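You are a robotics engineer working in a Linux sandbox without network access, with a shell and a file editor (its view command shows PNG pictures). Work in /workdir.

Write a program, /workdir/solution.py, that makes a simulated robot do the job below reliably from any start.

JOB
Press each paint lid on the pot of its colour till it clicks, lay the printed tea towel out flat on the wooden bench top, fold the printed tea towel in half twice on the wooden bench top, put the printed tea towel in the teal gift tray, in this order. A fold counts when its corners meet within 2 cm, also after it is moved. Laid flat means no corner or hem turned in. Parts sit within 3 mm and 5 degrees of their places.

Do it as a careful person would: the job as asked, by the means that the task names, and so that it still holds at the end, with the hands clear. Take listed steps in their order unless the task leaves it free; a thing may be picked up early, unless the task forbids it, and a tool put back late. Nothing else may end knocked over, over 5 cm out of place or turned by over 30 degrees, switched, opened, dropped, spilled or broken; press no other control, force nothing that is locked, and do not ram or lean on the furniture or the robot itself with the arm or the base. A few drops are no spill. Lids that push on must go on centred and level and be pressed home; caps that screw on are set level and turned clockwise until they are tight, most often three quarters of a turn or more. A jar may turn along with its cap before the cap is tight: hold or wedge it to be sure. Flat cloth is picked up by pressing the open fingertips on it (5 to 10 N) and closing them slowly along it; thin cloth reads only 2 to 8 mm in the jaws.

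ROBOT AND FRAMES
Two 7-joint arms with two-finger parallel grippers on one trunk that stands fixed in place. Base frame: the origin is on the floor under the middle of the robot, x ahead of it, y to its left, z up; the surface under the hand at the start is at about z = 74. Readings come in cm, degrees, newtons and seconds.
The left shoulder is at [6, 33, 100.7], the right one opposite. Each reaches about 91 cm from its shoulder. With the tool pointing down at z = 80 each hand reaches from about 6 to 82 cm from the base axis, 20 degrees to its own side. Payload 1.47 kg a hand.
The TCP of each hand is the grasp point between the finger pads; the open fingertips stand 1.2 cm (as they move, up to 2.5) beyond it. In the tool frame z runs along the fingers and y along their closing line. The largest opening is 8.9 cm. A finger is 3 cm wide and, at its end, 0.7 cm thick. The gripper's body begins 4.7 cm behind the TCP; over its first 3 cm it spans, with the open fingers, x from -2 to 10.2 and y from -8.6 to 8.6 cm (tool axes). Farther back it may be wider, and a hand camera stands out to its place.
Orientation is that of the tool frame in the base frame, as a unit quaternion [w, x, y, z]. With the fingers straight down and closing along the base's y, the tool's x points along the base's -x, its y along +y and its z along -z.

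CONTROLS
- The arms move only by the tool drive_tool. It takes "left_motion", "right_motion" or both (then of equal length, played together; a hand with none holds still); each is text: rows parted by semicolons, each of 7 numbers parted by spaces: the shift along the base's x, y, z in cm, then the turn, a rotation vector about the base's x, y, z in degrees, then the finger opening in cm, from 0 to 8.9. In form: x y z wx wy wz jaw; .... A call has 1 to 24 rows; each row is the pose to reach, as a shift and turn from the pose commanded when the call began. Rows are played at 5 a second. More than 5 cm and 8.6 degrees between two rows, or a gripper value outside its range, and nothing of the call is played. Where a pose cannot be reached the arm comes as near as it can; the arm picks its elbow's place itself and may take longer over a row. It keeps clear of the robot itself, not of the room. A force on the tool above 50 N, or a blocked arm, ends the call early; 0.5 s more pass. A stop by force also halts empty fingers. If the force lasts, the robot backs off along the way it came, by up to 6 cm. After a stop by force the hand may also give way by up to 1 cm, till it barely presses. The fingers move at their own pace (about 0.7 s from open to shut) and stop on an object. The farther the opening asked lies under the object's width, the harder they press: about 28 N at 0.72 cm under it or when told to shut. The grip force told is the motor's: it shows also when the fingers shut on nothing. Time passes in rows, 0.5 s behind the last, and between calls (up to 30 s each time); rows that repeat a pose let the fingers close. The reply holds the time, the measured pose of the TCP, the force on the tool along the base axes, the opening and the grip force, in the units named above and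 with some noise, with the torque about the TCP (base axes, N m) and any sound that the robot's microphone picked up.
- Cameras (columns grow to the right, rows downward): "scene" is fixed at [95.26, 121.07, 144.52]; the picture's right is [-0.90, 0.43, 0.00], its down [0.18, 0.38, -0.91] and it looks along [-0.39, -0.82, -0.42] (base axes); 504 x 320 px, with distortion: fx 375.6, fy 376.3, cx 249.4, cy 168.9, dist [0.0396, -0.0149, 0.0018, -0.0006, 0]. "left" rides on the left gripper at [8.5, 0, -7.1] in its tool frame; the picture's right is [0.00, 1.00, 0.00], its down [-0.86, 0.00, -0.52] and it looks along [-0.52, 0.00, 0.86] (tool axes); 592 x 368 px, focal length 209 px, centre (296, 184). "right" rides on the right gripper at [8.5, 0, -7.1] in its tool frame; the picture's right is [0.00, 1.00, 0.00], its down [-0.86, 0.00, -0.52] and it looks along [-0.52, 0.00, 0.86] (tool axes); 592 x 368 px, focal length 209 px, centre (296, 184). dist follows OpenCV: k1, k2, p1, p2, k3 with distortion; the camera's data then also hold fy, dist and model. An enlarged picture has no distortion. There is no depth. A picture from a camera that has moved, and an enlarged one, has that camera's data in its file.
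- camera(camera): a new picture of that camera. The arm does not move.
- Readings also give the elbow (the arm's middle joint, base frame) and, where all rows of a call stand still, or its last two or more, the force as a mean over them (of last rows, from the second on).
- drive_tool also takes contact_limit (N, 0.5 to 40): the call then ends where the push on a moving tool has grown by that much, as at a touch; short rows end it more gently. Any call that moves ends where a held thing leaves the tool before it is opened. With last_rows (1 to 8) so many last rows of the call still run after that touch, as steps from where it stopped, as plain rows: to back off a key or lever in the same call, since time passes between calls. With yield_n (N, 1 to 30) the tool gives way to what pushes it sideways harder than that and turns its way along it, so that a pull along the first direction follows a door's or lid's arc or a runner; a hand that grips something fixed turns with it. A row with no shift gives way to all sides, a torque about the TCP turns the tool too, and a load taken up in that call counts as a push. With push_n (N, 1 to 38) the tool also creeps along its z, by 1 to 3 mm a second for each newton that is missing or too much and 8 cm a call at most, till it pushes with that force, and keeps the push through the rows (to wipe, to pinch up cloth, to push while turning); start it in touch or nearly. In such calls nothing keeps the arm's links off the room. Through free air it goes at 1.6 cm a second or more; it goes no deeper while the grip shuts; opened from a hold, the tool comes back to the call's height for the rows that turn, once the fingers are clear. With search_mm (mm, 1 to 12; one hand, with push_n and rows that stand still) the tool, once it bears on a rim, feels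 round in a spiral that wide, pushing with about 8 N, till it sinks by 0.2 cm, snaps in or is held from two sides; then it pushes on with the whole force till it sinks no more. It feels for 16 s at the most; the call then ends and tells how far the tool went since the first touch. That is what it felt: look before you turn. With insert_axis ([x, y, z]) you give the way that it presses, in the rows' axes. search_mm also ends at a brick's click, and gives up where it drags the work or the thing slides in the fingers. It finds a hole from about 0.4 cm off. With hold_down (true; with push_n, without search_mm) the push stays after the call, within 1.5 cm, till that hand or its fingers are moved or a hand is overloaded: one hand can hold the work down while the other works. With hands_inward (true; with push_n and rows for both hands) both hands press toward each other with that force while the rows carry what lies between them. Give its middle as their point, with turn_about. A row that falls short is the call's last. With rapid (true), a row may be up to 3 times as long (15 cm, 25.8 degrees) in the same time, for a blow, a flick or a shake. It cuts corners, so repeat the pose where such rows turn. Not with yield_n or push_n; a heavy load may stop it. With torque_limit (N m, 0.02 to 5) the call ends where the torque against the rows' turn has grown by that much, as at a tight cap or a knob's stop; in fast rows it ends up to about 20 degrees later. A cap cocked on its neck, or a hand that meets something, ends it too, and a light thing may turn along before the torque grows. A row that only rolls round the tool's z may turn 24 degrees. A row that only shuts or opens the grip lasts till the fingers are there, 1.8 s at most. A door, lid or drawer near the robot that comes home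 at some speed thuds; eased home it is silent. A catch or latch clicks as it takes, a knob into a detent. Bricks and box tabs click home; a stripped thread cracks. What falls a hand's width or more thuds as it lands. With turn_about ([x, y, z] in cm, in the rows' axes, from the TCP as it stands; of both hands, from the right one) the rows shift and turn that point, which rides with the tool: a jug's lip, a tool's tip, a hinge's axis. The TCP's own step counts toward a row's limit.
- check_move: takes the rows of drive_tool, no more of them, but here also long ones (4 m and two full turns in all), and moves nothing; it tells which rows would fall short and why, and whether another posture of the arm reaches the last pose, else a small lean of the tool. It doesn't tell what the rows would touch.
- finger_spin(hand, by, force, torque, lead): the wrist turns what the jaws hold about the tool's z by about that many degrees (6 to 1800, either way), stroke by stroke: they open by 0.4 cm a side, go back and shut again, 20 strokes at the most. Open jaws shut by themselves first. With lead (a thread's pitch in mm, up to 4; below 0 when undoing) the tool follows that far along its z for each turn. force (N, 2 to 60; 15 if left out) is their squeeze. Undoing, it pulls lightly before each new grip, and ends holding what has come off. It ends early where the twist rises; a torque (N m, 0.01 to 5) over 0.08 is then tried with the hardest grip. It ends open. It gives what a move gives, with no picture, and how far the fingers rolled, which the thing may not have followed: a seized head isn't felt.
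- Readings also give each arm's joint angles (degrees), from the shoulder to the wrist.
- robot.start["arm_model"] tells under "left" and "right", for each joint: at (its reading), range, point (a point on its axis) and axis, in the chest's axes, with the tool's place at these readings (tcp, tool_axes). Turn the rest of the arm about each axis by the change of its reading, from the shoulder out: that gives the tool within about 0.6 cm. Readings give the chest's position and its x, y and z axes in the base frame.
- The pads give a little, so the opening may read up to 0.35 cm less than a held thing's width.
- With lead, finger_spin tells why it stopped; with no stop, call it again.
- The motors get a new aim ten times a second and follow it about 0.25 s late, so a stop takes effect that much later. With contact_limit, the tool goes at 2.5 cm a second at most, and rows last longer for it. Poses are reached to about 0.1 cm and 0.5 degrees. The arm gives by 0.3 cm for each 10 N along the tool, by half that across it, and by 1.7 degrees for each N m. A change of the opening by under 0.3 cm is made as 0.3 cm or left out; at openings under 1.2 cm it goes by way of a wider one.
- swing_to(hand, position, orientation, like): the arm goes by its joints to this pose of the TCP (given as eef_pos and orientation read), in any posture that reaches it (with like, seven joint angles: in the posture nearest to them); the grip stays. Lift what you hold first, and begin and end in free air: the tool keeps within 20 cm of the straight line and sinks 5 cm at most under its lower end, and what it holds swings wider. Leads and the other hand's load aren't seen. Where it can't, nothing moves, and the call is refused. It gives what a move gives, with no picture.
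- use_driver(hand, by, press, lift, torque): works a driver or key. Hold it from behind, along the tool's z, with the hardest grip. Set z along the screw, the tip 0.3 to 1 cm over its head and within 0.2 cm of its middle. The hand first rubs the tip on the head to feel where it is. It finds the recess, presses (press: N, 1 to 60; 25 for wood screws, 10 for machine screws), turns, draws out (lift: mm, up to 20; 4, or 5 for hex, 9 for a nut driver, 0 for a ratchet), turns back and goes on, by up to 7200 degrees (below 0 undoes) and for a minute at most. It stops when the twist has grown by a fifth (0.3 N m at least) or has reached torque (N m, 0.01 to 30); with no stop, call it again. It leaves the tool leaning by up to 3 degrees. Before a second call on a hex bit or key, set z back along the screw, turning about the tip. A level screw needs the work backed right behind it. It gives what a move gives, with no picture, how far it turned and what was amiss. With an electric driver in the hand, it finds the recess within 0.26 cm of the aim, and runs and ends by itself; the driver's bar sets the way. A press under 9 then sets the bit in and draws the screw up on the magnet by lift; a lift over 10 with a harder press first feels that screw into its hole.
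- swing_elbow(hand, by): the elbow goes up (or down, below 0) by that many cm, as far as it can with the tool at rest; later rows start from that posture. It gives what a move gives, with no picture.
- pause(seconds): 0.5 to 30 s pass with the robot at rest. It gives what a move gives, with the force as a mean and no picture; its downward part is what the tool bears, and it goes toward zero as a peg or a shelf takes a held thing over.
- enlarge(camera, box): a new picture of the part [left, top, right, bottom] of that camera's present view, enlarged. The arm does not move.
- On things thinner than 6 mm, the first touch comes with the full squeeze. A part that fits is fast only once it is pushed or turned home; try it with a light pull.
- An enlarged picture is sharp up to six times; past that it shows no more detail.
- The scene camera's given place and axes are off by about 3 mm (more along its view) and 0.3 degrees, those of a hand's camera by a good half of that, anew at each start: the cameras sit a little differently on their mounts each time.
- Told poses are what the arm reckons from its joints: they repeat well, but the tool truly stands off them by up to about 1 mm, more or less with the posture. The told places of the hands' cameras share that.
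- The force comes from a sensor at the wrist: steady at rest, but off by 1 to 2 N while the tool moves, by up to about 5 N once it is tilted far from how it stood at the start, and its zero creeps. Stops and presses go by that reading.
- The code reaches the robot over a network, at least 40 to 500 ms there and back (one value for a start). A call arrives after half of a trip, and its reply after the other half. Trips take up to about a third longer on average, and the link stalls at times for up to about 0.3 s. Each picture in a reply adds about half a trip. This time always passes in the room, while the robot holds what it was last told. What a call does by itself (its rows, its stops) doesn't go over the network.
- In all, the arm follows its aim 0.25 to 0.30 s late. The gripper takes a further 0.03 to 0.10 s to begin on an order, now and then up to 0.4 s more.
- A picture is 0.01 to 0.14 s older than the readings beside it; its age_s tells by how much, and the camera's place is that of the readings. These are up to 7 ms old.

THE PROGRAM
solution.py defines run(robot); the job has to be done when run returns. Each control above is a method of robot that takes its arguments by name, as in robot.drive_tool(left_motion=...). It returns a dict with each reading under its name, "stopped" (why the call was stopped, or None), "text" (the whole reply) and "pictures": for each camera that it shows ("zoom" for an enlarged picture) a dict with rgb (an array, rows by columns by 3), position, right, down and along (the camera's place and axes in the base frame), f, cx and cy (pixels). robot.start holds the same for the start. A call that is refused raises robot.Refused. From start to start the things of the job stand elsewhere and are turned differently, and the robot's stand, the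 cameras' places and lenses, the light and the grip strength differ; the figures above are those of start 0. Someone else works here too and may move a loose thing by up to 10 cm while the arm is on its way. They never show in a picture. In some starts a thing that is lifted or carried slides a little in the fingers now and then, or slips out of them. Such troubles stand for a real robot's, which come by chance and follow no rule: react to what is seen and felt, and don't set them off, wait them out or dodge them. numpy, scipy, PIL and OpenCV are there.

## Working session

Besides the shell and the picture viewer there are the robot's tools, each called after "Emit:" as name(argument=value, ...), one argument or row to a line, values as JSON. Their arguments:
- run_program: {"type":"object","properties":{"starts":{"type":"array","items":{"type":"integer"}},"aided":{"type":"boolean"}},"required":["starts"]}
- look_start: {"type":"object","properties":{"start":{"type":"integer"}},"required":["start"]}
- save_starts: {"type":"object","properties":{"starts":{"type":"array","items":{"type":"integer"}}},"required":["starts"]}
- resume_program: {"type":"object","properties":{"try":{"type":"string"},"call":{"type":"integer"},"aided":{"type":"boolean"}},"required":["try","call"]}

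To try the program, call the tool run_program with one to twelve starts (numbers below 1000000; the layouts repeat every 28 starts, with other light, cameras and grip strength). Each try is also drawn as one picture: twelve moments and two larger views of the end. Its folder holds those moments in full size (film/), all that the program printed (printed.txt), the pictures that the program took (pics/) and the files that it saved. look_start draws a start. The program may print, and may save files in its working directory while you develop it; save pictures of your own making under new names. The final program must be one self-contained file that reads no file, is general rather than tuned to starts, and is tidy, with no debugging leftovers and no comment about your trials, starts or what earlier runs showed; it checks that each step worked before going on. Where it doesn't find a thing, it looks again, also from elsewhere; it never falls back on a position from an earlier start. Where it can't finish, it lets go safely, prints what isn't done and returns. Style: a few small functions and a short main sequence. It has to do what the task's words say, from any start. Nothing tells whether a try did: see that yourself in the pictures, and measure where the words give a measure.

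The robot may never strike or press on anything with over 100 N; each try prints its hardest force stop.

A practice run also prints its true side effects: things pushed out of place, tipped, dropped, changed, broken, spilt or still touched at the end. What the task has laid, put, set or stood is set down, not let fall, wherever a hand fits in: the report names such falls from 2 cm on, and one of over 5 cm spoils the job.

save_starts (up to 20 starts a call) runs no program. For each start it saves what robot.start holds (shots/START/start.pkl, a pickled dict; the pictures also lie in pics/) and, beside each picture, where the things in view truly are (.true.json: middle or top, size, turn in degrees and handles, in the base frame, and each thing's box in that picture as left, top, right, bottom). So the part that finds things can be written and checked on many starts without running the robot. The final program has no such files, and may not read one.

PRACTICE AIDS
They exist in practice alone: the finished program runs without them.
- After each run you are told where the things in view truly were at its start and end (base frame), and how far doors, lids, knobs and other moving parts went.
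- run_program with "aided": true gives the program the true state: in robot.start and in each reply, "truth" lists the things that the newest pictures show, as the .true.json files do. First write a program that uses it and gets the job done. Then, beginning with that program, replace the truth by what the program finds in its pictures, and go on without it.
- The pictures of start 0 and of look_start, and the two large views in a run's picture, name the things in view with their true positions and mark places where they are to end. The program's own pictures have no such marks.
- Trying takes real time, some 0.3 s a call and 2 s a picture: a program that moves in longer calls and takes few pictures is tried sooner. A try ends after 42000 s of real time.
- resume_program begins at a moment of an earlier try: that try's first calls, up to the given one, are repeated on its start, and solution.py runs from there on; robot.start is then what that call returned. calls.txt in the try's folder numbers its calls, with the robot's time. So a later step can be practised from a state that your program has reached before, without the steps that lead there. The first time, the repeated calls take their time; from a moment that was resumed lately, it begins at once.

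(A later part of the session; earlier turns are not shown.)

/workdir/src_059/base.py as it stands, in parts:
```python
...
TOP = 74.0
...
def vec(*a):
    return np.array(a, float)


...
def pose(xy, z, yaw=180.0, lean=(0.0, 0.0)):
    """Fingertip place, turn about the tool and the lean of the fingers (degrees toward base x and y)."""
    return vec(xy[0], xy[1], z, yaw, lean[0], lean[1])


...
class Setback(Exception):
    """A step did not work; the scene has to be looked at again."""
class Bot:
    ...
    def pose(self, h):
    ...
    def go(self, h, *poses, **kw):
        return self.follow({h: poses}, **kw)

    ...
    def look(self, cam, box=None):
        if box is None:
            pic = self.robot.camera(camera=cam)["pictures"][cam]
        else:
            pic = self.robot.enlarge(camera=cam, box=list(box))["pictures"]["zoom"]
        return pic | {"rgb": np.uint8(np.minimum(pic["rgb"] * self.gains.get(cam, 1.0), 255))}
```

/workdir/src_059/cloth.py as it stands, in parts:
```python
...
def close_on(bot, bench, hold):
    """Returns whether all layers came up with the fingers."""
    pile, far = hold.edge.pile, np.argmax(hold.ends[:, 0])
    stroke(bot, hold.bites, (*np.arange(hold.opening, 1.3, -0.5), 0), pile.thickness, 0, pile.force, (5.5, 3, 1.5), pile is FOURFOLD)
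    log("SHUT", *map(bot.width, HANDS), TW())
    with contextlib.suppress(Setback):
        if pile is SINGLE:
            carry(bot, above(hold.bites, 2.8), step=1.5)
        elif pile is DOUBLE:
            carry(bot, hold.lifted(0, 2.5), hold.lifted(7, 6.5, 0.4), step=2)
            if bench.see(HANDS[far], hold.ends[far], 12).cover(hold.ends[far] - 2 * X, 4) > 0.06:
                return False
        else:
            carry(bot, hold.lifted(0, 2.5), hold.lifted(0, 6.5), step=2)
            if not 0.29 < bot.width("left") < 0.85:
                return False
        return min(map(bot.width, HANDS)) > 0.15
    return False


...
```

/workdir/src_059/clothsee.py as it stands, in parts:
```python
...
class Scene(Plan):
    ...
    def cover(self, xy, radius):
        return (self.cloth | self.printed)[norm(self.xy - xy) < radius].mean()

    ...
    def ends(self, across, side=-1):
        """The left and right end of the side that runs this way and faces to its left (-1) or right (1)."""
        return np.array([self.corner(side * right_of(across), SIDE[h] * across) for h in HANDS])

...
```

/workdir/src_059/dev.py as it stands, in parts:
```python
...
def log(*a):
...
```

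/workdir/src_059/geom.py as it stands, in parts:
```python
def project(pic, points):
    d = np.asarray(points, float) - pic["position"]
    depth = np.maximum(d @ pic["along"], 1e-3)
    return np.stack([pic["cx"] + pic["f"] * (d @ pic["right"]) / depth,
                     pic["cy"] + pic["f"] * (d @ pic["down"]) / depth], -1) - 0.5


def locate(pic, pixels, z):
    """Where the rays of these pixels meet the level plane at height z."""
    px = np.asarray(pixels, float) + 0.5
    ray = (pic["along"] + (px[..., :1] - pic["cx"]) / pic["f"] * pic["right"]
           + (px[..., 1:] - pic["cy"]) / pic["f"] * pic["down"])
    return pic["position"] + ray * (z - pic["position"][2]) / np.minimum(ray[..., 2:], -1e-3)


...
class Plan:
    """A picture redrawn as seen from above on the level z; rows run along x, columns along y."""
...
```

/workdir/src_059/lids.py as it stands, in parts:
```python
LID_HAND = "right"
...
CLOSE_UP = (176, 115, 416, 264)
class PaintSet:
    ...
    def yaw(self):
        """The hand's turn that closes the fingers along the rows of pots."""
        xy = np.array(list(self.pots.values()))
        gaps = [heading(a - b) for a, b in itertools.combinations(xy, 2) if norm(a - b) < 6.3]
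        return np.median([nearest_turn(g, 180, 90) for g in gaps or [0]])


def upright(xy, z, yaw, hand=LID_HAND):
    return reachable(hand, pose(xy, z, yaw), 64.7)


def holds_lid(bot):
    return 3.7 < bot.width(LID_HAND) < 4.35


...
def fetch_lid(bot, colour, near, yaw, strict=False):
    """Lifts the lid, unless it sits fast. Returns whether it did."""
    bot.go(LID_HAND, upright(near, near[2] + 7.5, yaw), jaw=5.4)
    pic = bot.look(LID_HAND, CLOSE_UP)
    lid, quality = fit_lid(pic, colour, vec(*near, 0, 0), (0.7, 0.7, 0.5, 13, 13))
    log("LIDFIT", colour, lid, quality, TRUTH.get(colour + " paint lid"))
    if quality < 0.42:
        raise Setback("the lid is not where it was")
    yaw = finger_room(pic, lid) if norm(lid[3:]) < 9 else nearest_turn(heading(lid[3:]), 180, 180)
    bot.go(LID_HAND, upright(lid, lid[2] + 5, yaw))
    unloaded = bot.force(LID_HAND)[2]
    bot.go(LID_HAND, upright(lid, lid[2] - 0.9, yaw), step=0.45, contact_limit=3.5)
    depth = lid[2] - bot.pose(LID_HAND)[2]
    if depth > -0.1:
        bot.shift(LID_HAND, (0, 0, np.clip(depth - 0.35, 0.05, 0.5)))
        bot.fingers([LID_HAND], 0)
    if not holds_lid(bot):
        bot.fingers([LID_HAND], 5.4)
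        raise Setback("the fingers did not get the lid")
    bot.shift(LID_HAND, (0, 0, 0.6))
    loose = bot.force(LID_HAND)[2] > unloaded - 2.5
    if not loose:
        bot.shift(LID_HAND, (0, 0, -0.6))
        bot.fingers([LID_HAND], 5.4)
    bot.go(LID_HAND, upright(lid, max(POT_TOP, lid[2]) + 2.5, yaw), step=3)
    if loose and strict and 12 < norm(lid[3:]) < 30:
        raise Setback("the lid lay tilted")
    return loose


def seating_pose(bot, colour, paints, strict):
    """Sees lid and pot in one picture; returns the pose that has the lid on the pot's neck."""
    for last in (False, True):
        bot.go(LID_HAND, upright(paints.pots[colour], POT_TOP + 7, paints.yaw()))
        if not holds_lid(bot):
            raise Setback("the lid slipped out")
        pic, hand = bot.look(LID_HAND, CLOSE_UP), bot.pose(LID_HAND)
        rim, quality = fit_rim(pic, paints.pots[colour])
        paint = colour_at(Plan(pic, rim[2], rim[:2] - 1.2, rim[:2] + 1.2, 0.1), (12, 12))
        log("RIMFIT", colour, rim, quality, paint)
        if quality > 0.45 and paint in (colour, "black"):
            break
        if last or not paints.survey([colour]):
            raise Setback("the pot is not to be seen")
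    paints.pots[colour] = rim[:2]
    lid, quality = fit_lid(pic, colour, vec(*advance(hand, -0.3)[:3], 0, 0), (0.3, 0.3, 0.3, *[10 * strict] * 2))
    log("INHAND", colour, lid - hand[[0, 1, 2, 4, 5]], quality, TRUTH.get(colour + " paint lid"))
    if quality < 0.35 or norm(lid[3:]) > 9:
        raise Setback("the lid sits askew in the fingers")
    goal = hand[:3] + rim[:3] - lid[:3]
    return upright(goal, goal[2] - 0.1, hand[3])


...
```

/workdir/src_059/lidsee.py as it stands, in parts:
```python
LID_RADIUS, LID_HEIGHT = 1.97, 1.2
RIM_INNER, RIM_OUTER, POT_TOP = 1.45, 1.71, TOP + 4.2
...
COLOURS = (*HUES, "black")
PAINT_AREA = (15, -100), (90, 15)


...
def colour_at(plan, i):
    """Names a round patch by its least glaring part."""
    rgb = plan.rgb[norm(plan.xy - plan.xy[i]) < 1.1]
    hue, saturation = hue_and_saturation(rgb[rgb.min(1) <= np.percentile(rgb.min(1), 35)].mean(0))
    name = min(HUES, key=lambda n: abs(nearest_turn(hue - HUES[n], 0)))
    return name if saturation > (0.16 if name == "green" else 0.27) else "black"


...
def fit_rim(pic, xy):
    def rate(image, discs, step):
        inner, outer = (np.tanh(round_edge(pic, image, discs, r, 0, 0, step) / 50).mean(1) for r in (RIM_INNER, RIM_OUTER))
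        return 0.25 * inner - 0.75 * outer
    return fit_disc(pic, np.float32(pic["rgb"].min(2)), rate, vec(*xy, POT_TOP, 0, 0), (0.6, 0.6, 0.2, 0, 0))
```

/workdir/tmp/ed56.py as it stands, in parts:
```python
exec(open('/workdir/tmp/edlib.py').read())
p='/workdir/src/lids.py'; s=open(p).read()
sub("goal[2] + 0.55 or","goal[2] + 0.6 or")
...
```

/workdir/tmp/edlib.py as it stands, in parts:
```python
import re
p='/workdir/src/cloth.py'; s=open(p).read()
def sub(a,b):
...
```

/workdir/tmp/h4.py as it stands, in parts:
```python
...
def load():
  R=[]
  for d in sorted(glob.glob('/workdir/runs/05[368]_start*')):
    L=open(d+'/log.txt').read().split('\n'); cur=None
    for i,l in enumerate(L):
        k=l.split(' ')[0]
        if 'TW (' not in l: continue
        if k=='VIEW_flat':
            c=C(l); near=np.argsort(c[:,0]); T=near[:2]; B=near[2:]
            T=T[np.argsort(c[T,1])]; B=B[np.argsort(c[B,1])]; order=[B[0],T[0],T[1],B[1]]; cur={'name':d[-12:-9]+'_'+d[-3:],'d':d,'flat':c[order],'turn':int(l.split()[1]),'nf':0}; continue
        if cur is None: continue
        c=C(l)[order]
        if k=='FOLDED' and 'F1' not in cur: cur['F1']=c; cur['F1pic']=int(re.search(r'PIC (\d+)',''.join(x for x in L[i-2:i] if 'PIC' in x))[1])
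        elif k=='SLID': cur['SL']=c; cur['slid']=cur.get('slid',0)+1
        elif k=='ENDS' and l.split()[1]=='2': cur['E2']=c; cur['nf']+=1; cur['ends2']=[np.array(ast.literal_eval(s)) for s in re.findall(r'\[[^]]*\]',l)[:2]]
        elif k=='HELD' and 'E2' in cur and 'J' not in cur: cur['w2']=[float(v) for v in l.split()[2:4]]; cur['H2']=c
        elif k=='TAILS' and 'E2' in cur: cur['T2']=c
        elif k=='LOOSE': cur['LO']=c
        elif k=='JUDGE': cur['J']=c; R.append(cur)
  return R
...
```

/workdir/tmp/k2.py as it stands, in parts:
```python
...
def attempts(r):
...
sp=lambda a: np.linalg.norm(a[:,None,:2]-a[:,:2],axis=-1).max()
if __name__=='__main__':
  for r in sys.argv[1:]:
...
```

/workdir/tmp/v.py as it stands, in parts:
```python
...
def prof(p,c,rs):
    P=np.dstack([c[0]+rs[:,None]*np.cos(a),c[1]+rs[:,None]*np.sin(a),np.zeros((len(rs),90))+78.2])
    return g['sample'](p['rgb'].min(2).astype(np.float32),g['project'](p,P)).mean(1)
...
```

```bash
cd /workdir && python - <<'EOF'
p='/workdir/src/lidsee.py'
s=open(p).read()
s=s.replace('''PAINT_AREA = (15, -100), (90, 15)
''','''GLARE = vec(1, 0.99, 1.15)
PAINT_AREA = (15, -100), (90, 15)
''')
s=s.replace('''    """Names a round patch by its least glaring part."""''','''    """Names a round patch by its least glaring part; what glare is left is made white, so that it shifts no hue."""''')
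s=s.replace("np.percentile(rgb.min(1), 35)].mean(0))","np.percentile(rgb.min(1), 35)].mean(0) / GLARE)")
open(p,'w').write(s)
p='/workdir/src/lids.py'
s=open(p).read()
a=s.index('    for last in (False, True):\n        bot.go(LID_HAND, upright(paints.pots'); b=s.index('    paints.pots[colour] = rim[:2]')
s=s[:a]+'''    bot.go(LID_HAND, upright(paints.pots[colour], POT_TOP + 7, paints.yaw()))
    if not holds_lid(bot):
        raise Setback("the lid slipped out")
    pic, hand = bot.look(LID_HAND, CLOSE_UP), bot.pose(LID_HAND)
    rim, quality = fit_rim(pic, paints.pots.pop(colour))
    paint = colour_at(Plan(pic, rim[2], rim[:2] - 1.2, rim[:2] + 1.2, 0.1), (12, 12))
    log("RIMFIT", colour, rim, quality, paint)
    if quality < 0.45 or paint not in (colour, "black"):
        raise Setback("the pot is not where it was")
'''+s[b:]
s=s.replace('''        raise Setback("the lid is not where it was")
''','''        raise Setback("the lid is not where it was")
    lid[:3] = locate(pic, project(pic, lid[:3]), max(lid[2], TOP + LID_HEIGHT / 2))
''')
open(p,'w').write(s)
p='/workdir/src/cloth.py'
s=open(p).read()
s=s.replace(".cover(hold.ends[far] - 2 * X, 4) > 0.06:",".cover(hold.ends[far] - (6, 1), 3.5) > 0.1:")
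open(p,'w').write(s)
EOF
cat > tmp/k10.py <<'EOF'
import sys; sys.path.insert(0,'tmp')
from k2 import *
for a in attempts('061'):
    o=[]
    for k,l,c,pic in a['ev']:
        if k=='UNFOLD': spot=np.array(eval(l[l.index('['):l.index(']')+1])); c0=c; o.append('\n'+a['name']+' '+' '.join(str((p[:2]-spot).round(1)) for p in c))
        if k=='PEEL': o.append('\n   P%s w%s '%tuple(l.split()[1:3])+' '.join(str(np.r_[p[:2]-spot,p[2]].round().astype(int)) for p in c)+' p%d'%pic)
        if k=='COMBED' and o: o.append('\n   C '+l[l.index('open'):].strip())
        if k=='SETBACK' and o and 'unfold' in l: o.append('\n   '+l[:100].strip())
    print(*o,end='')
EOF
python tmp/k10.py | sed -e 's/\[ */[/g' -e 's/  */ /g' | head -60; grep -A8 "^UNFOLD" runs/061_start714/log.txt | cut -c1-200 | head; awk '/^UNFOLD/{p=1} p&&/^(PEEL|PRESS|SETBACK)/{print substr($0,1,60)} p&&/^#/{last=$0} /^VIEW_flat/{if(p)print substr($0,1,200); p=0}' runs/061_start705/log.txt
```

```text
061_700 [6.4 -1.1] [6. -1.5] [5.6 -2.9] [8.3 -1. ] 
 P4 w0.27 [5 -2 1] [4 -3 1] [-10 3 2] [-4 7 3] p119 
 P3 w0.24 [11 3 1] [-7 20 6] [-11 22 1] [-9 26 0] p119 
 P2 w0.24 [7 0 1] [-7 20 6] [-11 23 1] [-8 26 0] p119 
 C open 0.62 top 6.9
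061_702 [5.1 -2.4] [4.5 -3.8] [5.5 -3.2] [-12.5 11.6] 
 P4 w0.23 [5 -2 1] [4 -4 1] [-6 6 3] [-13 11 2] p107 
 P3 w0.23 [9 4 1] [-5 19 7] [-5 19 5] [-8 15 1] p107 
 P2 w0.23 [-1 1 0] [-5 19 7] [-4 20 5] [-9 16 1] p107 
 C open 0.48 top 4.4
061_705 [5.5 -1.1] [6.1 -1.9] [4.9 -3.4] [4.4 -1.9] 
 P4 w0.4 [4 -2 1] [4 -2 2] [-7 7 1] [-7 8 3] p116 
 P3 w0.45 [-3 19 7] [-3 19 7] [2 18 3] [0 18 4] p116 
 SETBACK the fingers did not get the towel ['fold_and_pack', 'unfold', 'take_top_layer'] TW (49.0 6.9
061_707 [4.6 1.2] [6.4 -0.6] [5.6 -2.8] [-6.7 12.2] 
 P4 w0.24 [4 1 0] [5 -1 2] [-5 8 3] [-7 13 1] p131 
 P3 w0.44 [-1 20 7] [-4 18 7] [-2 19 6] [-4 20 2] p131 
 SETBACK the fingers did not get the towel ['fold_and_pack', 'unfold', 'take_top_layer'] TW (46.0 -9.
061_710 [5.8 1. ] [6.2 0.6] [6.6 -2. ] [6.2 0.1] 
 P4 w0.24 [5 1 0] [6 0 0] [6 -2 0] [-10 5 1] p67 
 P3 w0.45 [7 3 0] [-8 17 6] [-10 17 6] [-7 22 3] p67 
 P2 w0.19 [3 1 0] [-8 17 6] [-10 17 6] [-7 22 3] p67 
 C open 0.38 top 5.2
061_710 [5.1 0.8] [5.8 0.1] [6.6 0.3] [4.1 -1.1] 
 P4 w0.24 [4 0 0] [5 -1 0] [6 -1 0] [-10 2 4] p132 
 P3 w0.24 [4 0 0] [5 0 0] [-16 15 6] [-20 8 3] p132 
 P2 w0.24 [4 0 1] [2 -3 0] [-17 16 6] [-20 8 3] p132 
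 C open 0.92 top 1.9
061_711 [6. -0.4] [5.3 -1.2] [6.5 -1.9] [5.7 -0. ] 
 P4 w0.23 [5 -1 0] [5 -2 0] [-10 1 3] [-8 6 4] p50 
 P3 w0.2 [9 1 1] [-8 18 7] [-14 21 0] [-14 23 0] p50 
 P2 w0.23 [4 -2 1] [-9 18 7] [-14 22 0] [-14 23 0] p50 
 C open 0.53 top 3.8
061_711 [5.4 -0.5] [6. -1.2] [4. -1.4] [5.8 -1.8] 
 P4 w0.2 [5 -1 0] [6 -1 0] [4 -2 0] [-6 7 2] p117 
 P3 w0.2 [6 0 0] [6 -1 0] [-6 19 6] [-7 21 4] p117 
 P2 w0.23 [5 0 0] [1 -2 1] [-6 19 6] [-7 21 4] p117 
 C open 0.85 top 2.8
061_714 [6.7 -1.6] [6.4 -1.5] [6.2 -2.9] [5. -1.] 
 P4 w0.33 [5 -2 0] [5 -2 1] [-9 6 1] [-7 8 3] p47 
 P3 w0.33 [-5 18 7] [-4 19 7] [-5 19 4] [-8 20 6] p47 
 SETBACK the fingers did not get the towel ['fold_and_pack', 'unfold', 'take_top_layer'] TW (52.5 5.2
061_718 [6.8 -1. ] [6.2 -1.8] [6.4 -1.2] [5.5 0.4] 
 P4 w0.24 [6 -1 1] [6 -2 1] [6 -1 1] [-10 6 2] p122 
 P3 w0.21 [6 -1 1] [5 -1 2] [-10 20 4] [-10 16 4] p122 
 P2 w0.24 [6 -2 1] [2 -3 2] [-10 20 4] [-9 16 4] p122 
 C open 0.88 top 2.9
061_720 [5.8 -2.6] [5. -3.] [6.5 -1.6] [5.8 -1. ] 
 P4 w0.22 [5 -3 0] [4 -3 1] [6 -2 0] [-8 7 2] p63 
 P3 w0.3 [8 -1 0] [-3 17 5] [-6 18 7] [-8 25 0] p63 
 P2 w0.22 [2 -3 0] [-4 17 5] [-6 18 7] [-7 25 0] p63 
 C open 0.34 top 5.4
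061_720 [5.6 -3. ] [3.6 -2. ] [4.8 -2.9] [5.8 -2.4] 
 P4 w0.22 [5 -3 0] [3 -2 1] [4 -3 0] [-7 8 1] p89 
 P3 w0.33 [6 0 0] [-5 22 8] [-6 20 6] [-3 23 1] p89 
 P2 w0.22 [1 -2 1] [-5 22 8] [-6 20 6] [-3 23 1] p89 
 C open 0.41 top 5.6
061_723 [5.5 -1.8] [5.8 -3. ] [5.7 -3.3] [5. -2.6] 
 P4 w0.24 [5 -2 0] [6 -3 0] [5 -3 1] [-7 7 5] p54 
UNFOLD [57.24, -13.05] TW (63.9 -14.7 0.1) (62.2 -14.1 0.9) (63.4 -16.0 0.5) (63.6 -14.6 0.6) xy 2.2 xyz 2.3 open 0.27 top 2.9
#339 [1525] t=533.7  r n=15 [57.25, -13.08, 75.8, 95.84, -0.16, -0.01] F[0.5, 0.7, 0.1] w4.00 j7=94 |   
#340 [1534] t=535.3  r n=4 [57.3, -13.02, 74.41, 95.43, 0.0, 0.0] F[-0.4, 0.2, 3.2] w4.00 j7=94 |   
LOAD [3.1, 0.35, 0.0, 0.35]
#341 [1542] t=536.2  r n=1 [57.32, -13.03, 74.39, 95.27, 0.0, 0.0] F[-1.2, 0.7, 5.2] w4.00 j7=94 |   
LOAD [5.1, 2.78, 0.0, 0.15]
PRESS
#342 [1565] t=538.3  r n=7 [55.67, -13.24, 74.76, 95.11, 0.63, 0.35] F[2.8, -0.1, 8.6] w0.55 j7=95 |   
#343 [1581] t=540.0  r n=2 [54.86, -13.25, 76.05, 96.16, -0.64, -0.2] F[0.5, 0.8, -0.3] w0.33 j7=95 |   
PRESS
PEEL 4 0.4 TW (56.8 -14.5 1.7) (45.5 -5.1 1.1) (45.1 -4.1 3.
PRESS
PEEL 3 0.45 TW (49.0 6.9 7.2) (54.2 5.9 2.6) (52.2 5.9 4.0) 
PRESS
PRESS
SETBACK the fingers did not get the towel ['fold_and_pack', 
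VIEW_flat 0 False None 0.18 TW (56.6 9.8 1.8) (64.0 11.4 0.1) (62.4 11.3 0.1) (57.5 10.7 1.9) xy 7.6 xyz 7.8 open 0.16 top 7.7 []
```

```bash
cd /workdir && grep -A22 "^def put_in_tray" src_056/cloth.py; grep -A22 "^def put_in_tray" src_053/cloth.py; cat > tmp/k11.py <<'EOF'
import sys; sys.path.insert(0,'tmp')
from k2 import *
import collections
D=collections.defaultdict(list)
for a in attempts('058'):
    H=None; B=None; row=[]
    for k,l,c,pic in a['ev']:
        if k=='ENDS' and l.split()[1]=='4' and B is None: B=-c[:,1]; B=B-B.mean()
        if k=='HUNG': H0=-c[:,2]; H0-=H0.mean()
        if k=='LAND':
            t=l.split(); v=t[1]
            if 'h' in v: H=-c[:,2]; H=H-H.mean()
            elif t[2]=='-5' or (t[2]=='-4' and '2' in v):
                T=c[:,0]-c[:,0].mean()
                if abs(T).max()<4 and abs(H).max()<4 and sp(c)<6 and '2' not in v: D[v[0]].append((T-H,T-B,H-B,T)); row.append('%s%s'%(v,(T-H).round(1)))
    if row: print(a['name'],*row)
for v in 'ABCDE':
    x=np.array(D[v]); print(v,len(x),'T-H',x[:,0].mean(0),x[:,0].std(0),'T-B',x[:,1].mean(0),x[:,1].std(0),'range',np.ptp(x[:,3],axis=1).round(1))
EOF
python tmp/k11.py | sed -e 's/\[ */[/g' -e 's/  */ /g'
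```

```text
def put_in_tray(bot, bench, scene):
    """Lifts the folded towel by its last fold and draws it into the tray over the far wall."""
    hold, across = take_edge(bot, bench, scene, LAST_FOLD), bench.tray_way
    start, angle, far = hold.ends.mean(0), heading(way_of(hold.ends)), right_of(across)
    along = (scene.points() - scene.ends(scene.axis(X)).mean(0)) @ toward(angle)
    middle = bench.tray - (np.percentile(along, (1, 99)).mean() + 0.4) * across
    way = (0, 0, 11), (0, 0.05, 17), (0.1, 0.3, 21), (0.5, 0.7, 22), (1, 1, 22)
    carry(bot, *(hold.poses(start + (middle + 11.5 * far - start) * gone, toward(angle + (heading(across) - angle) * turned), -1, height)
                 for gone, turned, height in way), step=3.5)
    log("HUNG", bot.width("left"), bot.width("right"), bot.force("left"), bot.force("right"), TW())
    descent = (11.5, 17.5), (6, 16), (1.5, 12.5), (-2.3, 8), (-5.3, 5.5)
    carry(bot, *(hold.poses(middle + ahead * far, across, -1, height) for ahead, height in descent), step=2)
    set_down(bot, hold.poses(middle - 9.6 * far, across, -1, 1.1), -far)
    release(bot, dict.fromkeys(HANDS, -far), LEAVE)
    carry(bot, *(hold.poses(middle - 9.6 * far, across, -1, height) for height in (5, 10)))
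    return bench.tray_view()


def corner_below(bot, bench, hand, guess, ways, level, yaw):
    """The outline's corner as it is seen from straight above."""
    carry(bot, over(hand, guess + 7 * toward(yaw), 8, yaw), jaw=OPEN)
    corner = bench.see(hand, guess, 7, level + 0.4, 0.01).corner(*ways, guess)
    log("OUTLINE", corner, *ways, TW())
def put_in_tray(bot, bench, scene):
    """Lifts the folded towel by its last fold and lowers it into the tray with its open side first."""
    hold, across = take_edge(bot, bench, scene, LAST_FOLD), bench.tray_way
    start, angle, far = hold.ends.mean(0), heading(way_of(hold.ends)), right_of(across)
    along = (scene.points() - scene.ends(scene.axis(X)).mean(0)) @ toward(angle)
    middle = bench.tray - (np.percentile(along, (1, 99)).mean() + 0.4) * across
    way = (0, 0.05, 13), (0.1, 0.3, 17), (0.5, 0.7, 18), (1, 1, 18)
    carry(bot, *(hold.poses(start + (middle + 2.3 * far - start) * gone, toward(angle + (heading(across) - angle) * turned), -1, height)
                 for gone, turned, height in way), step=3.5)
    bot.look("left"); log("HUNG", bot.width("left"), bot.width("right"), bot.force("left"), bot.force("right"), TW())
    landing = (2.3, 15), (3.7, 14.2), (1.1, 12.4), (-0.4, 10.4), (-4.4, 6.4), (-7.4, 3.4), (-8.7, 1.7), (-8.8, 1.25)
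    carry(bot, *(hold.poses(middle + ahead * far, across, -1, height) for ahead, height in landing), step=1.2)
    log("LANDED", TW())
    release(bot, dict.fromkeys(HANDS, -far), LET_SINK)
    carry(bot, hold.poses(middle - 8.8 * far, across, -1, 9))
    return bench.tray_view()


def corner_below(bot, bench, hand, guess, ways, level, yaw):
    """The outline's corner as it is seen from straight above."""
    carry(bot, over(hand, guess + 7 * toward(yaw), 8, yaw), jaw=OPEN)
    corner = bench.see(hand, guess, 7, level + 0.4, 0.01).corner(*ways, guess)
    log("OUTLINE", corner, *ways, TW())
058_672 C[-2.1 -0.5 0.6 2.1] D[-1.7 -0.6 0.7 1.7] B[-1.3 -0.4 0.7 1. ] A[-1.8 -0.5 0.7 1.6] E[-1.4 -0.5 0.4 1.4]
058_674 E[-1.3 -0.6 -0.2 2.1] B[-0.1 -0.1 -0.2 0.5] C[-0.9 -0.8 -0.3 1.9] A[-0.4 -0.6 -0.2 1.3] D[-0.6 -0.7 0.1 1.2]
058_681 E[-2. -1.5 1. 2.7] A[-2.1 -0.5 1. 1.7] B[-1.9 -0.3 0.9 1.2] C[-2.2 -0.4 0.3 2.4] D[-1.5 -0.2 0.7 1.1]
058_681 E[-1.8 -0.3 0.8 1.4] D[-1.9 -0.5 0.9 1.5] A[-0.8 0. 0.4 0.4] C[-2.4 -1. 1.2 2.4] B[-0.9 -0.4 0.3 1. ]
058_682 E[-2.6 -0.2 -0.1 2.9] D[-1.2 -0.3 0.2 1.2] C[-4. 0.9 0.1 3. ] B[-3.7 0.4 0.5 2.7] A[-2.5 0.6 0.7 1.3]
058_690 E[-2. -3.2 2.1 3.3] D[-1.4 -0.1 0.3 1.3] C[-2. -2.2 1.6 2.7] B[-1.5 -0.7 0.9 1.4] A[-2. -0.1 0.7 1.3]
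058_692 A[-0.9 -0.4 0.5 0.8] B[-1. -0.2 0.3 0.7] D[-1.2 -0.3 0.2 1.3] E[-3.2 -0.2 1.2 2.2] C[-2.5 -1.5 -0.3 4.4]
058_695 D[-1.3 -0.9 -0. 2.4] B[-1.3 -0.3 0.5 1.1] E[-1. -0.4 -0.3 1.7] C[-0.9 -0.5 -0. 1.5] A[-1. -0.2 0.4 0.9]
058_697 E[-2.5 -0.4 0.2 2.9] A[-3.4 -0.1 1.5 1.9] D[-1.6 -0.5 0.7 1.5] C[-2. -1.6 -0.2 3.7] B[-1.8 -2.3 0.2 4. ]
A 9 T-H [-1.66 -0.21 0.62 1.24] [0.9 0.35 0.45 0.45] T-B [-0.61 -0.04 0.42 0.23] [1.05 0.39 0.51 0.79] range [1. 1. 2.4 1.8 3.3 2.7 1.7 1.5 4.9]
B 9 T-H [-1.5 -0.47 0.45 1.52] [0.92 0.72 0.34 1.05] T-B [-0.44 -0.32 0.24 0.52] [1.13 0.68 0.44 1.16] range [0.9 1.4 2.3 1.3 5. 2.1 1.7 2.1 3.4]
C 9 T-H [-2.12 -0.86 0.32 2.66] [0.86 0.83 0.62 0.86] T-B [-0.92 -0.69 0.08 1.53] [0.85 0.85 0.7 1.01] range [1.2 0.9 1.5 3.2 4.2 3.4 4.5 2.1 3.1]
D 9 T-H [-1.39 -0.47 0.41 1.45] [0.36 0.25 0.31 0.36] T-B [-0.22 -0.22 0.18 0.28] [0.48 0.3 0.32 0.58] range [0.5 1.3 2.5 1.9 0.8 2.7 1.3 3.3 2.2]
E 9 T-H [-1.98 -0.84 0.56 2.27] [0.67 0.93 0.71 0.65] T-B [-0.91 -0.53 0.3 1.14] [0.88 0.77 0.77 0.85] range [0.7 1.2 2.2 2.3 2.9 3.9 4.2 2.3 3.1]
```

```bash
cd /workdir && cat > tmp/k12.py <<'EOF'
import sys; sys.path.insert(0,'tmp')
from k2 import *
import ast
def gauges():
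  for r in ('056','058','061'):
    for a in attempts(r):
        where=None; cur=None
        for k,l,c,pic in a['ev']:
            if k=='JUDGE': where='B'; cur=None
            if k=='INTRAY': where='T'; cur=None
            if k=='OUTLINE' and cur is None:
                v=[np.array(ast.literal_eval(s)) for s in re.findall(r'\[[^]]*\]',l)[:3]]
                cur=dict(name=a['name'],dir=a['dir'],where=where,corner=v[0],ways=np.array(v[1:]),c=c,P=[],pic=pic)
            if k=='PROBES' and cur:
                v=[np.array(ast.literal_eval(s)) for s in re.findall(r'\[[^]]*\]',l)[:2]]
                cur['P'].append(v[1]); 
                if len(cur['P'])==1: yield cur
            if k=='GAUGE' and cur: cur['G']=l[6:l.index('TW')]
INS=np.array([4.5,2.2,1.8,1.4,1.0,0.6])
def read(h):
    full=max(h[:2]); prof=[*zip(h,INS),(full-.1,INS[len(h)-1]-.4)]
    low=next(i for i,(x,_) in enumerate(prof) if x<full-.05)
    return np.interp(full-.05,*zip(prof[low],prof[low-1])) if low else 4.5
if __name__=='__main__':
    G=list(gauges())
    rows=[]
    for s in G:
        if sp(s['c'])>6: continue
        q=(s['c'][:,:2]-s['corner'])@s['ways'].T
        for i,h in enumerate(s['P']): rows.append((read(h),s['name'],s['where'],'sh'[i],q[:,i].round(1),np.ptp(q[:,i]),h,s['c'][:,2]))
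    for x in sorted(rows,key=lambda x:x[0]): print('%.2f'%x[0],x[1],x[2]+x[3],x[4],'rng %.1f'%x[5],(x[6]*100).round().astype(int),x[7][2:])
    a=np.array([(x[0],x[5],-x[4].min(),x[4].max()) for x in rows if x[0]<2.6]); print(np.corrcoef(a.T).round(2),a.mean(0),np.polyfit(a[:,0],a[:,1],1),(a[:,1]-a[:,0]).std(),(a[:,2]-a[:,0]).std(),a[:,3].std())
EOF
python tmp/k12.py | sed -e 's/\[ */[/g' -e 's/  */ /g'
```

```text
0.53 061_723 Bh [0. 0.2 -0.1 -0.2] rng 0.4 [41 43 43 41 39 39] [0.4 1.9]
0.53 061_718 Bs [-0.6 0.4 -0.5 -1.2] rng 1.6 [38 39 41 42 38 35] [1. 1.5]
0.60 061_723 Bs [-1.3 0. 0.1 -0.7] rng 1.4 [43 45 44 44 43 40] [0.4 1.9]
0.73 061_727 Bh [0.5 -0.2 0.3 -0. ] rng 0.7 [41 44 41 41 41 38] [0.6 1.9]
0.76 061_710 Bs [-0.6 0.1 -0.1 -0.1] rng 0.7 [37 39 39 36 37 32] [0.2 1.1]
0.80 056_662 Bh [-0. -0.4 -0.2 -0.6] rng 0.6 [40 43 43 41 39 37] [1.1 1.1]
0.87 061_700 Bh [0.2 -0.1 -0.7 -1.6] rng 1.8 [40 43 42 40 39 36] [0.3 1. ]
0.88 061_700 Bh [-0.4 -0.6 -0.3 -0.8] rng 0.5 [42 41 41 41 40 30] [0.4 1.6]
0.90 061_720 Bh [0.2 -0.9 -0.3 -0.3] rng 1.1 [42 46 45 44 42 38] [1.3 1. ]
0.92 056_662 Bs [-0.6 -0.1 0.3 -0.3] rng 0.9 [40 43 44 42 40 30] [1.1 1.1]
0.93 056_669 Bs [-0.9 -0.8 0.1 -0.7] rng 1.0 [40 42 43 41 38 32] [0.3 0.9]
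0.93 056_662 Th [-1. -1. -0.3 -0.5] rng 0.7 [36 37 36 32 34 22] [1.4 1.4]
0.94 058_692 Th [-0.1 -0.7 -0.8 -0.2] rng 0.7 [34 37 37 35 34 21] [0.6 2.1]
0.94 061_705 Th [-0.9 0.4 -0.6 -1. ] rng 1.4 [38 39 38 37 36 22] [0.5 2. ]
0.97 061_701 Bh [-0.7 -0.8 0.3 -0.7] rng 1.0 [42 42 41 42 38 24] [1.2 1.2]
1.00 056_653 Bs [0.2 -0.5 0.1 -0.5] rng 0.8 [40 43 39 42 38 35] [0.2 1.3]
1.00 058_695 Th [-0.6 0.3 -0.2 -0.2] rng 0.9 [38 43 42 42 38 35] [0.5 1.5]
1.00 061_705 Bh [-0.4 0.2 -0.8 -1. ] rng 1.2 [40 40 40 39 35] [0.1 1.7]
1.08 061_700 Bs [-1.5 -1.2 -0. -0. ] rng 1.5 [41 41 42 40 35] [0.3 1. ]
1.10 056_659 Bs [-1.1 0. -1.4 -0.3] rng 1.4 [42 47 49 45 41] [0.5 1.3]
1.10 056_669 Th [-0.3 -1. -0.8 0.3] rng 1.3 [35 39 36 37 33] [1.5 1.8]
1.16 056_645 Bs [-2.3 -0.5 -1.2 -0.6] rng 1.8 [39 39 39 37 32] [0.5 0.5]
1.20 056_669 Bh [-0.2 -0.1 -0.9 -0.4] rng 0.8 [43 43 43 40 36] [0.3 0.9]
1.20 058_681 Ts [-1. -0.4 -0.1 -0.9] rng 0.9 [37 38 40 34 32] [1.2 1. ]
1.24 061_710 Bs [-1.2 -0.3 0.1 -0.4] rng 1.3 [36 35 36 33 28] [0.1 1.7]
1.24 056_645 Bh [-0.1 -0.7 -0.3 -1. ] rng 0.9 [46 46 44 43 38] [0.9 1.9]
1.27 061_727 Bs [-0.6 -0.2 0.1 -1.2] rng 1.3 [40 43 41 41 32] [0.6 1.9]
1.29 061_700 Bs [-1.2 -0.8 0. -0.9] rng 1.2 [43 44 41 41 34] [0.4 1.6]
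1.29 061_707 Bs [-1.2 -1.5 -0.2 -1.3] rng 1.3 [39 41 43 39 28] [1. 2.]
1.30 056_659 Bs [-2.3 -0.8 -0.4 -0.9] rng 1.9 [46 48 46 44 40] [1.7 1.7]
1.30 061_705 Ts [-2.7 -1.2 -0. -1. ] rng 2.6 [38 35 35 34 30] [0.5 2. ]
1.30 056_645 Bs [-1.2 -1. -0.5 -1.2] rng 0.7 [45 43 43 42 34] [0.9 1.9]
1.30 056_651 Bs [-1.5 -0.8 -0.2 -1.2] rng 1.3 [38 39 38 35 31] [0.1 2.4]
1.31 056_650 Bs [-1.6 -1. 0.1 -1.3] rng 1.7 [38 40 41 37 28] [1. 1.]
1.32 061_707 Bh [-0.3 -2.2 -0.1 -0.6] rng 2.1 [40 41 38 37 32] [1. 2.]
1.33 056_648 Bs [-0.7 0.2 -1.1 -0.9] rng 1.3 [47 48 46 45 33] [0.9 1. ]
1.33 056_648 Ts [-1.2 -0.4 -1.9 -0.1] rng 1.9 [36 36 37 32 26] [1.2 1.3]
1.33 056_659 Bh [-1.9 -1.5 -1. -0.4] rng 1.5 [45 47 45 44 32] [1.7 1.7]
1.33 056_663 Bh [-0.2 0.2 -2.6 0.4] rng 3.0 [42 47 44 43 37] [0.5 1.4]
1.35 056_663 Bs [-0.7 0.2 -0.9 -1.4] rng 1.6 [45 48 47 44 36] [0.5 1.3]
1.36 061_727 Bs [-1.7 -1.2 -0.1 -0.9] rng 1.6 [38 37 36 34 25] [0.1 1.5]
1.36 061_701 Bs [-0.9 -0.3 -0.3 -0.9] rng 0.6 [41 45 45 41 30] [1.2 1.2]
1.40 056_646 Bh [0.1 -0.7 -0.1 -0.3] rng 0.8 [41 44 43 39] [0.8 1.2]
1.40 056_651 Ts [-0.9 -0.2 -0.4 -2.8] rng 2.6 [43 45 42 40] [0.7 1.9]
1.40 056_655 Bs [-0.7 -0.2 -1.9 -1.6] rng 1.7 [34 36 38 31] [1.1 1.7]
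1.40 058_681 Th [-1.3 -1.3 -0.8 0.1] rng 1.4 [39 38 37 34] [1.2 1. ]
1.40 058_697 Th [-0.8 -0.9 -0.9 0. ] rng 1.0 [27 31 28 26] [0.5 2.3]
1.40 061_705 Bh [-0.3 0.2 -1. -1.5] rng 1.7 [41 41 41 36 24] [0.2 1.9]
1.40 061_711 Bs [-2.1 -1.3 -1.4 -0.8] rng 1.3 [42 44 42 39 32] [0.4 2.2]
1.40 061_718 Bh [-0.7 -1.4 0.2 -1.8] rng 2.0 [40 39 36 35] [1. 1.5]
1.48 056_651 Bh [-0.2 -1.2 0.3 -1.2] rng 1.5 [40 42 41 36] [0.1 2.4]
1.48 056_663 Bs [-0.8 0.1 -0.4 -1.8] rng 1.9 [44 46 45 40] [0.5 1. ]
1.50 056_653 Bh [-1.6 -0.5 -0.2 -0.7] rng 1.4 [43 40 41 37] [0.2 1.3]
1.50 058_695 Ts [-1.5 -1.4 -0.8 -0.1] rng 1.3 [41 41 39 35] [0.5 1.5]
1.53 061_710 Bh [-1.9 -0.9 0.2 -0.7] rng 2.1 [39 36 36 33] [0.2 1.1]
1.53 056_657 Bs [-1.4 -2.4 -0.1 -0.6] rng 2.2 [53 50 50 47] [0.7 1.2]
1.56 056_659 Bh [-1.2 -1.4 -0.4 -0.2] rng 1.2 [44 43 42 37] [0.1 0.4]
1.56 056_669 Bh [0.1 -0.6 -0.2 -1.5] rng 1.5 [40 42 40 35] [0.8 1.1]
1.56 058_672 Th [-1.6 -1.8 -0.9 0.2] rng 2.1 [38 39 37 32] [0.5 1.2]
1.56 058_690 Th [1.1 -1.3 -1.4 -0.2] rng 2.5 [34 37 35 30] [0.5 1.6]
1.60 056_669 Bs [-0.4 -0.2 -0.3 -1.2] rng 1.0 [41 40 39 33] [0.8 1.1]
1.60 061_711 Th [-0.8 -1.3 -0. -0.8] rng 1.3 [38 41 39 33] [1.8 2.2]
1.60 061_705 Bs [-2. -1.1 -0.1 -1.1] rng 2.0 [40 41 37 35] [0.1 1.7]
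1.60 056_645 Th [-1. -1.1 -0.4 -0.5] rng 0.7 [46 46 43 39] [1.4 1.9]
1.60 056_657 Ts [-1.1 -0.8 -1.3 -1.5] rng 0.7 [46 45 43 39] [1.2 2.3]
1.60 056_659 Bs [-1.5 -0.7 -0.1 -0.7] rng 1.4 [46 44 42 40] [0.1 0.4]
1.62 061_701 Ts [-1.2 -0.7 -0.3 -1.5] rng 1.2 [37 38 37] [1.1 1.5]
1.64 061_720 Bs [-0.1 -0.2 -0.3 -1.6] rng 1.5 [44 45 42 37] [1.3 1. ]
1.67 061_720 Bs [-0.2 -1.5 -0.3 -0.5] rng 1.3 [52 57 53 50] [0.3 0.8]
1.67 056_659 Bh [-0.5 -0.7 -1.7 -1.1] rng 1.2 [45 50 46 43] [0.5 1.3]
1.67 056_669 Th [-1.1 -0.9 -1.1 0.3] rng 1.4 [40 38 36 33] [0.8 0.5]
1.70 056_648 Th [-0.1 -1.8 -0.3 -1.1] rng 1.7 [41 38 37 33] [1.2 1.3]
1.70 056_659 Ts [0.4 -0.2 0.2 -1.9] rng 2.3 [37 36 33 29] [0.5 0.9]
1.70 056_663 Bs [-0.6 -0.1 -1.6 -2.5] rng 2.5 [46 42 43 35] [0.5 1.4]
1.72 056_663 Bh [-0.1 -1. -2.5 -0. ] rng 2.5 [42 45 41 36] [0.5 1.3]
1.72 061_711 Ts [-1.4 -0.5 -0. -1.5] rng 1.5 [40 37 36 31] [1.8 2.2]
1.73 061_727 Bh [0.5 -0.2 0.3 -1.9] rng 2.4 [39 41 37 31] [0.1 1.5]
1.80 056_648 Bh [-0.1 -2. -0.3 -0.7] rng 1.9 [49 47 44] [0.9 1. ]
1.80 056_653 Th [-2.2 -0.6 -0.5 -0.5] rng 1.8 [39 36 34] [0.8 1.7]
1.80 056_655 Bh [-0.8 -1.2 -1.7 0.3] rng 2.0 [34 38 33 30] [1.1 1.7]
1.80 058_681 Ts [-2.2 -1.5 0. -1.1] rng 2.3 [36 31 31 21] [1.3 1.5]
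1.80 058_697 Ts [-3.9 -2.4 0.3 -1.2] rng 4.2 [35 30 30] [0.5 2.3]
1.80 061_701 Th [-2.2 -0.8 0.2 -0.9] rng 2.4 [38 37 33 32] [1.1 1.5]
1.91 056_653 Ts [0.2 -1.1 -0.3 -2.1] rng 2.3 [35 36 29] [0.8 1.7]
1.91 056_657 Bh [-0.1 -0. 0. -2.3] rng 2.4 [51 52 45] [0.7 1.2]
1.93 061_705 Bs [-2.3 -1.4 0. -1.4] rng 2.3 [42 39 36] [0.2 1.9]
1.93 056_663 Th [-0.2 -1.2 -3.2 -0.5] rng 3.0 [45 44 38] [0.8 1.4]
1.93 058_690 Ts [-4. -2.6 -0.1 -0.2] rng 3.8 [38 35 32] [0.5 1.6]
2.00 056_645 Ts [-0.3 -0.2 -0.7 -2.5] rng 2.3 [47 45 39] [1.4 1.9]
2.00 056_650 Th [-0.8 -0. -0.7 -2.8] rng 2.8 [39 35 33] [1.6 1.8]
2.07 056_659 Ts [0.2 -0.5 -1.1 -2.3] rng 2.5 [40 37 31] [2.4 1.4]
2.09 056_669 Ts [-1.5 -0.7 -0.2 -2.1] rng 1.9 [39 37 26] [0.8 0.5]
2.20 056_648 Bh [-0.7 -1.3 -0.1 -1.5] rng 1.4 [50 45] [0.7 1.2]
2.20 056_650 Ts [-0.8 -0.4 -0.5 -1.9] rng 1.5 [35 30] [1.6 1.8]
2.20 058_672 Ts [-2.8 -2.2 -0.8 -0.4] rng 2.3 [41 36] [0.5 1.2]
2.20 061_700 Ts [-2.4 -0.5 0.1 -1.2] rng 2.5 [39 34 33] [0.5 1.6]
2.20 061_714 Bs [-1.2 -1.3 -0.1 -2.1] rng 2.0 [38 33 32] [0.4 1. ]
2.58 056_650 Bh [0.2 -0. -0.1 -3.1] rng 3.3 [46 40] [1. 1.]
2.58 056_657 Th [-0.5 -0.1 -0.6 -2.9] rng 2.8 [45 39] [1.2 2.3]
2.58 056_662 Ts [-0.1 -0.6 -0.9 -2. ] rng 1.9 [40 34] [1.4 1.4]
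2.58 061_710 Ts [-2.4 -1.8 0.2 -0.7] rng 2.6 [34 28] [0.7 2.6]
2.58 061_711 Bs [-1.4 -0.9 0.2 -2. ] rng 2.2 [44 38] [0.4 1.1]
2.58 061_727 Bs [-1.1 -0.2 0.1 -3.1] rng 3.2 [39 33] [0.5 1.3]
2.86 056_646 Bs [-1.4 -0.4 -0.2 -2.1] rng 1.8 [47 40] [0.8 1.2]
2.86 056_648 Bs [-0.1 0. -1.5 -2.1] rng 2.1 [47 40] [0.7 1.2]
2.86 056_663 Ts [-0.9 -0.2 -2.2 -2. ] rng 2.0 [49 42] [0.8 1.4]
2.86 056_669 Ts [-0.2 -0.2 -0.2 -2.6] rng 2.4 [39 32] [1.5 1.8]
2.86 061_707 Ts [-2.8 -2.5 0.1 -1.5] rng 2.8 [40 33] [1. 2.1]
2.86 061_710 Bs [-2.8 -2.3 0.3 -1.9] rng 3.1 [36 29] [0.1 1.4]
2.86 061_718 Bs [-0.6 -0.1 -0.7 -2.5] rng 2.4 [39 32] [1.6 1.2]
3.06 061_727 Ts [-2.5 -2.2 -0.1 -1.9] rng 2.4 [36 28] [1. 2.2]
3.06 061_720 Bh [-0.5 -2.4 -1.5 -0.5] rng 1.9 [56 48] [0.3 0.8]
3.06 061_710 Bh [-1.2 -1.1 -0.3 -3.2] rng 3.0 [38 30] [0.1 1.7]
3.06 061_720 Ts [-3.6 -2.1 -0.2 -1.4] rng 3.3 [38 30] [0.9 1. ]
3.22 061_723 Ts [-5. -2. -0.3 -0.3] rng 4.8 [42 33] [0.5 1.8]
3.35 058_692 Ts [-3.1 -0.7 0.4 -1. ] rng 3.5 [41 31] [0.6 2.1]
3.35 056_645 Bh [-1.1 -0.2 -4.7 -1.5] rng 4.5 [46 36] [0.5 0.5]
3.35 056_659 Th [-2. -2.2 -2.2 -0.1] rng 2.1 [40 30] [2.4 1.4]
3.35 056_669 Bs [-2.8 -2.6 -0. -0.7] rng 2.8 [40 30] [1.1 1.7]
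3.45 058_681 Th [-1.3 -0. -1.9 -2. ] rng 2.0 [39 28] [1.3 1.5]
3.45 061_720 Bs [-0.6 -0.4 -1.6 -2.3] rng 1.9 [46 35] [0.4 0.7]
3.73 056_659 Th [-3. -3.1 -1.9 0.1] rng 3.1 [40 25] [0.5 0.9]
3.73 056_663 Ts [-0.2 -0.5 -2. -3.3] rng 3.1 [50 35] [0.9 2.1]
4.50 056_651 Th [-0.2 -1. -0.5 -1.2] rng 1.0 [41 47 44 45 37] [0.7 1.9]
4.50 056_663 Bh [-0.5 -0.2 -2.1 0.1] rng 2.2 [41 46 44 41] [0.5 1. ]
4.50 061_711 Bh [-0.6 -0.1 -2. -0.8] rng 1.9 [41 47 45 46 41] [0.4 2.2]
4.50 061_723 Bs [-1.5 -0.3 -0. -0.6] rng 1.5 [40 47 41] [0.5 1.7]
[[1. 0.64 0.69 -0.13]
 [0.64 1. 0.93 0.21]
 [0.69 0.93 1. -0.16]
 [-0.13 0.21 -0.16 1. ]] [1.51 1.68 1.68 -0. ] [1.01 0.16] 0.5674086166487443 0.5334597876215126 0.2778056562711337
```

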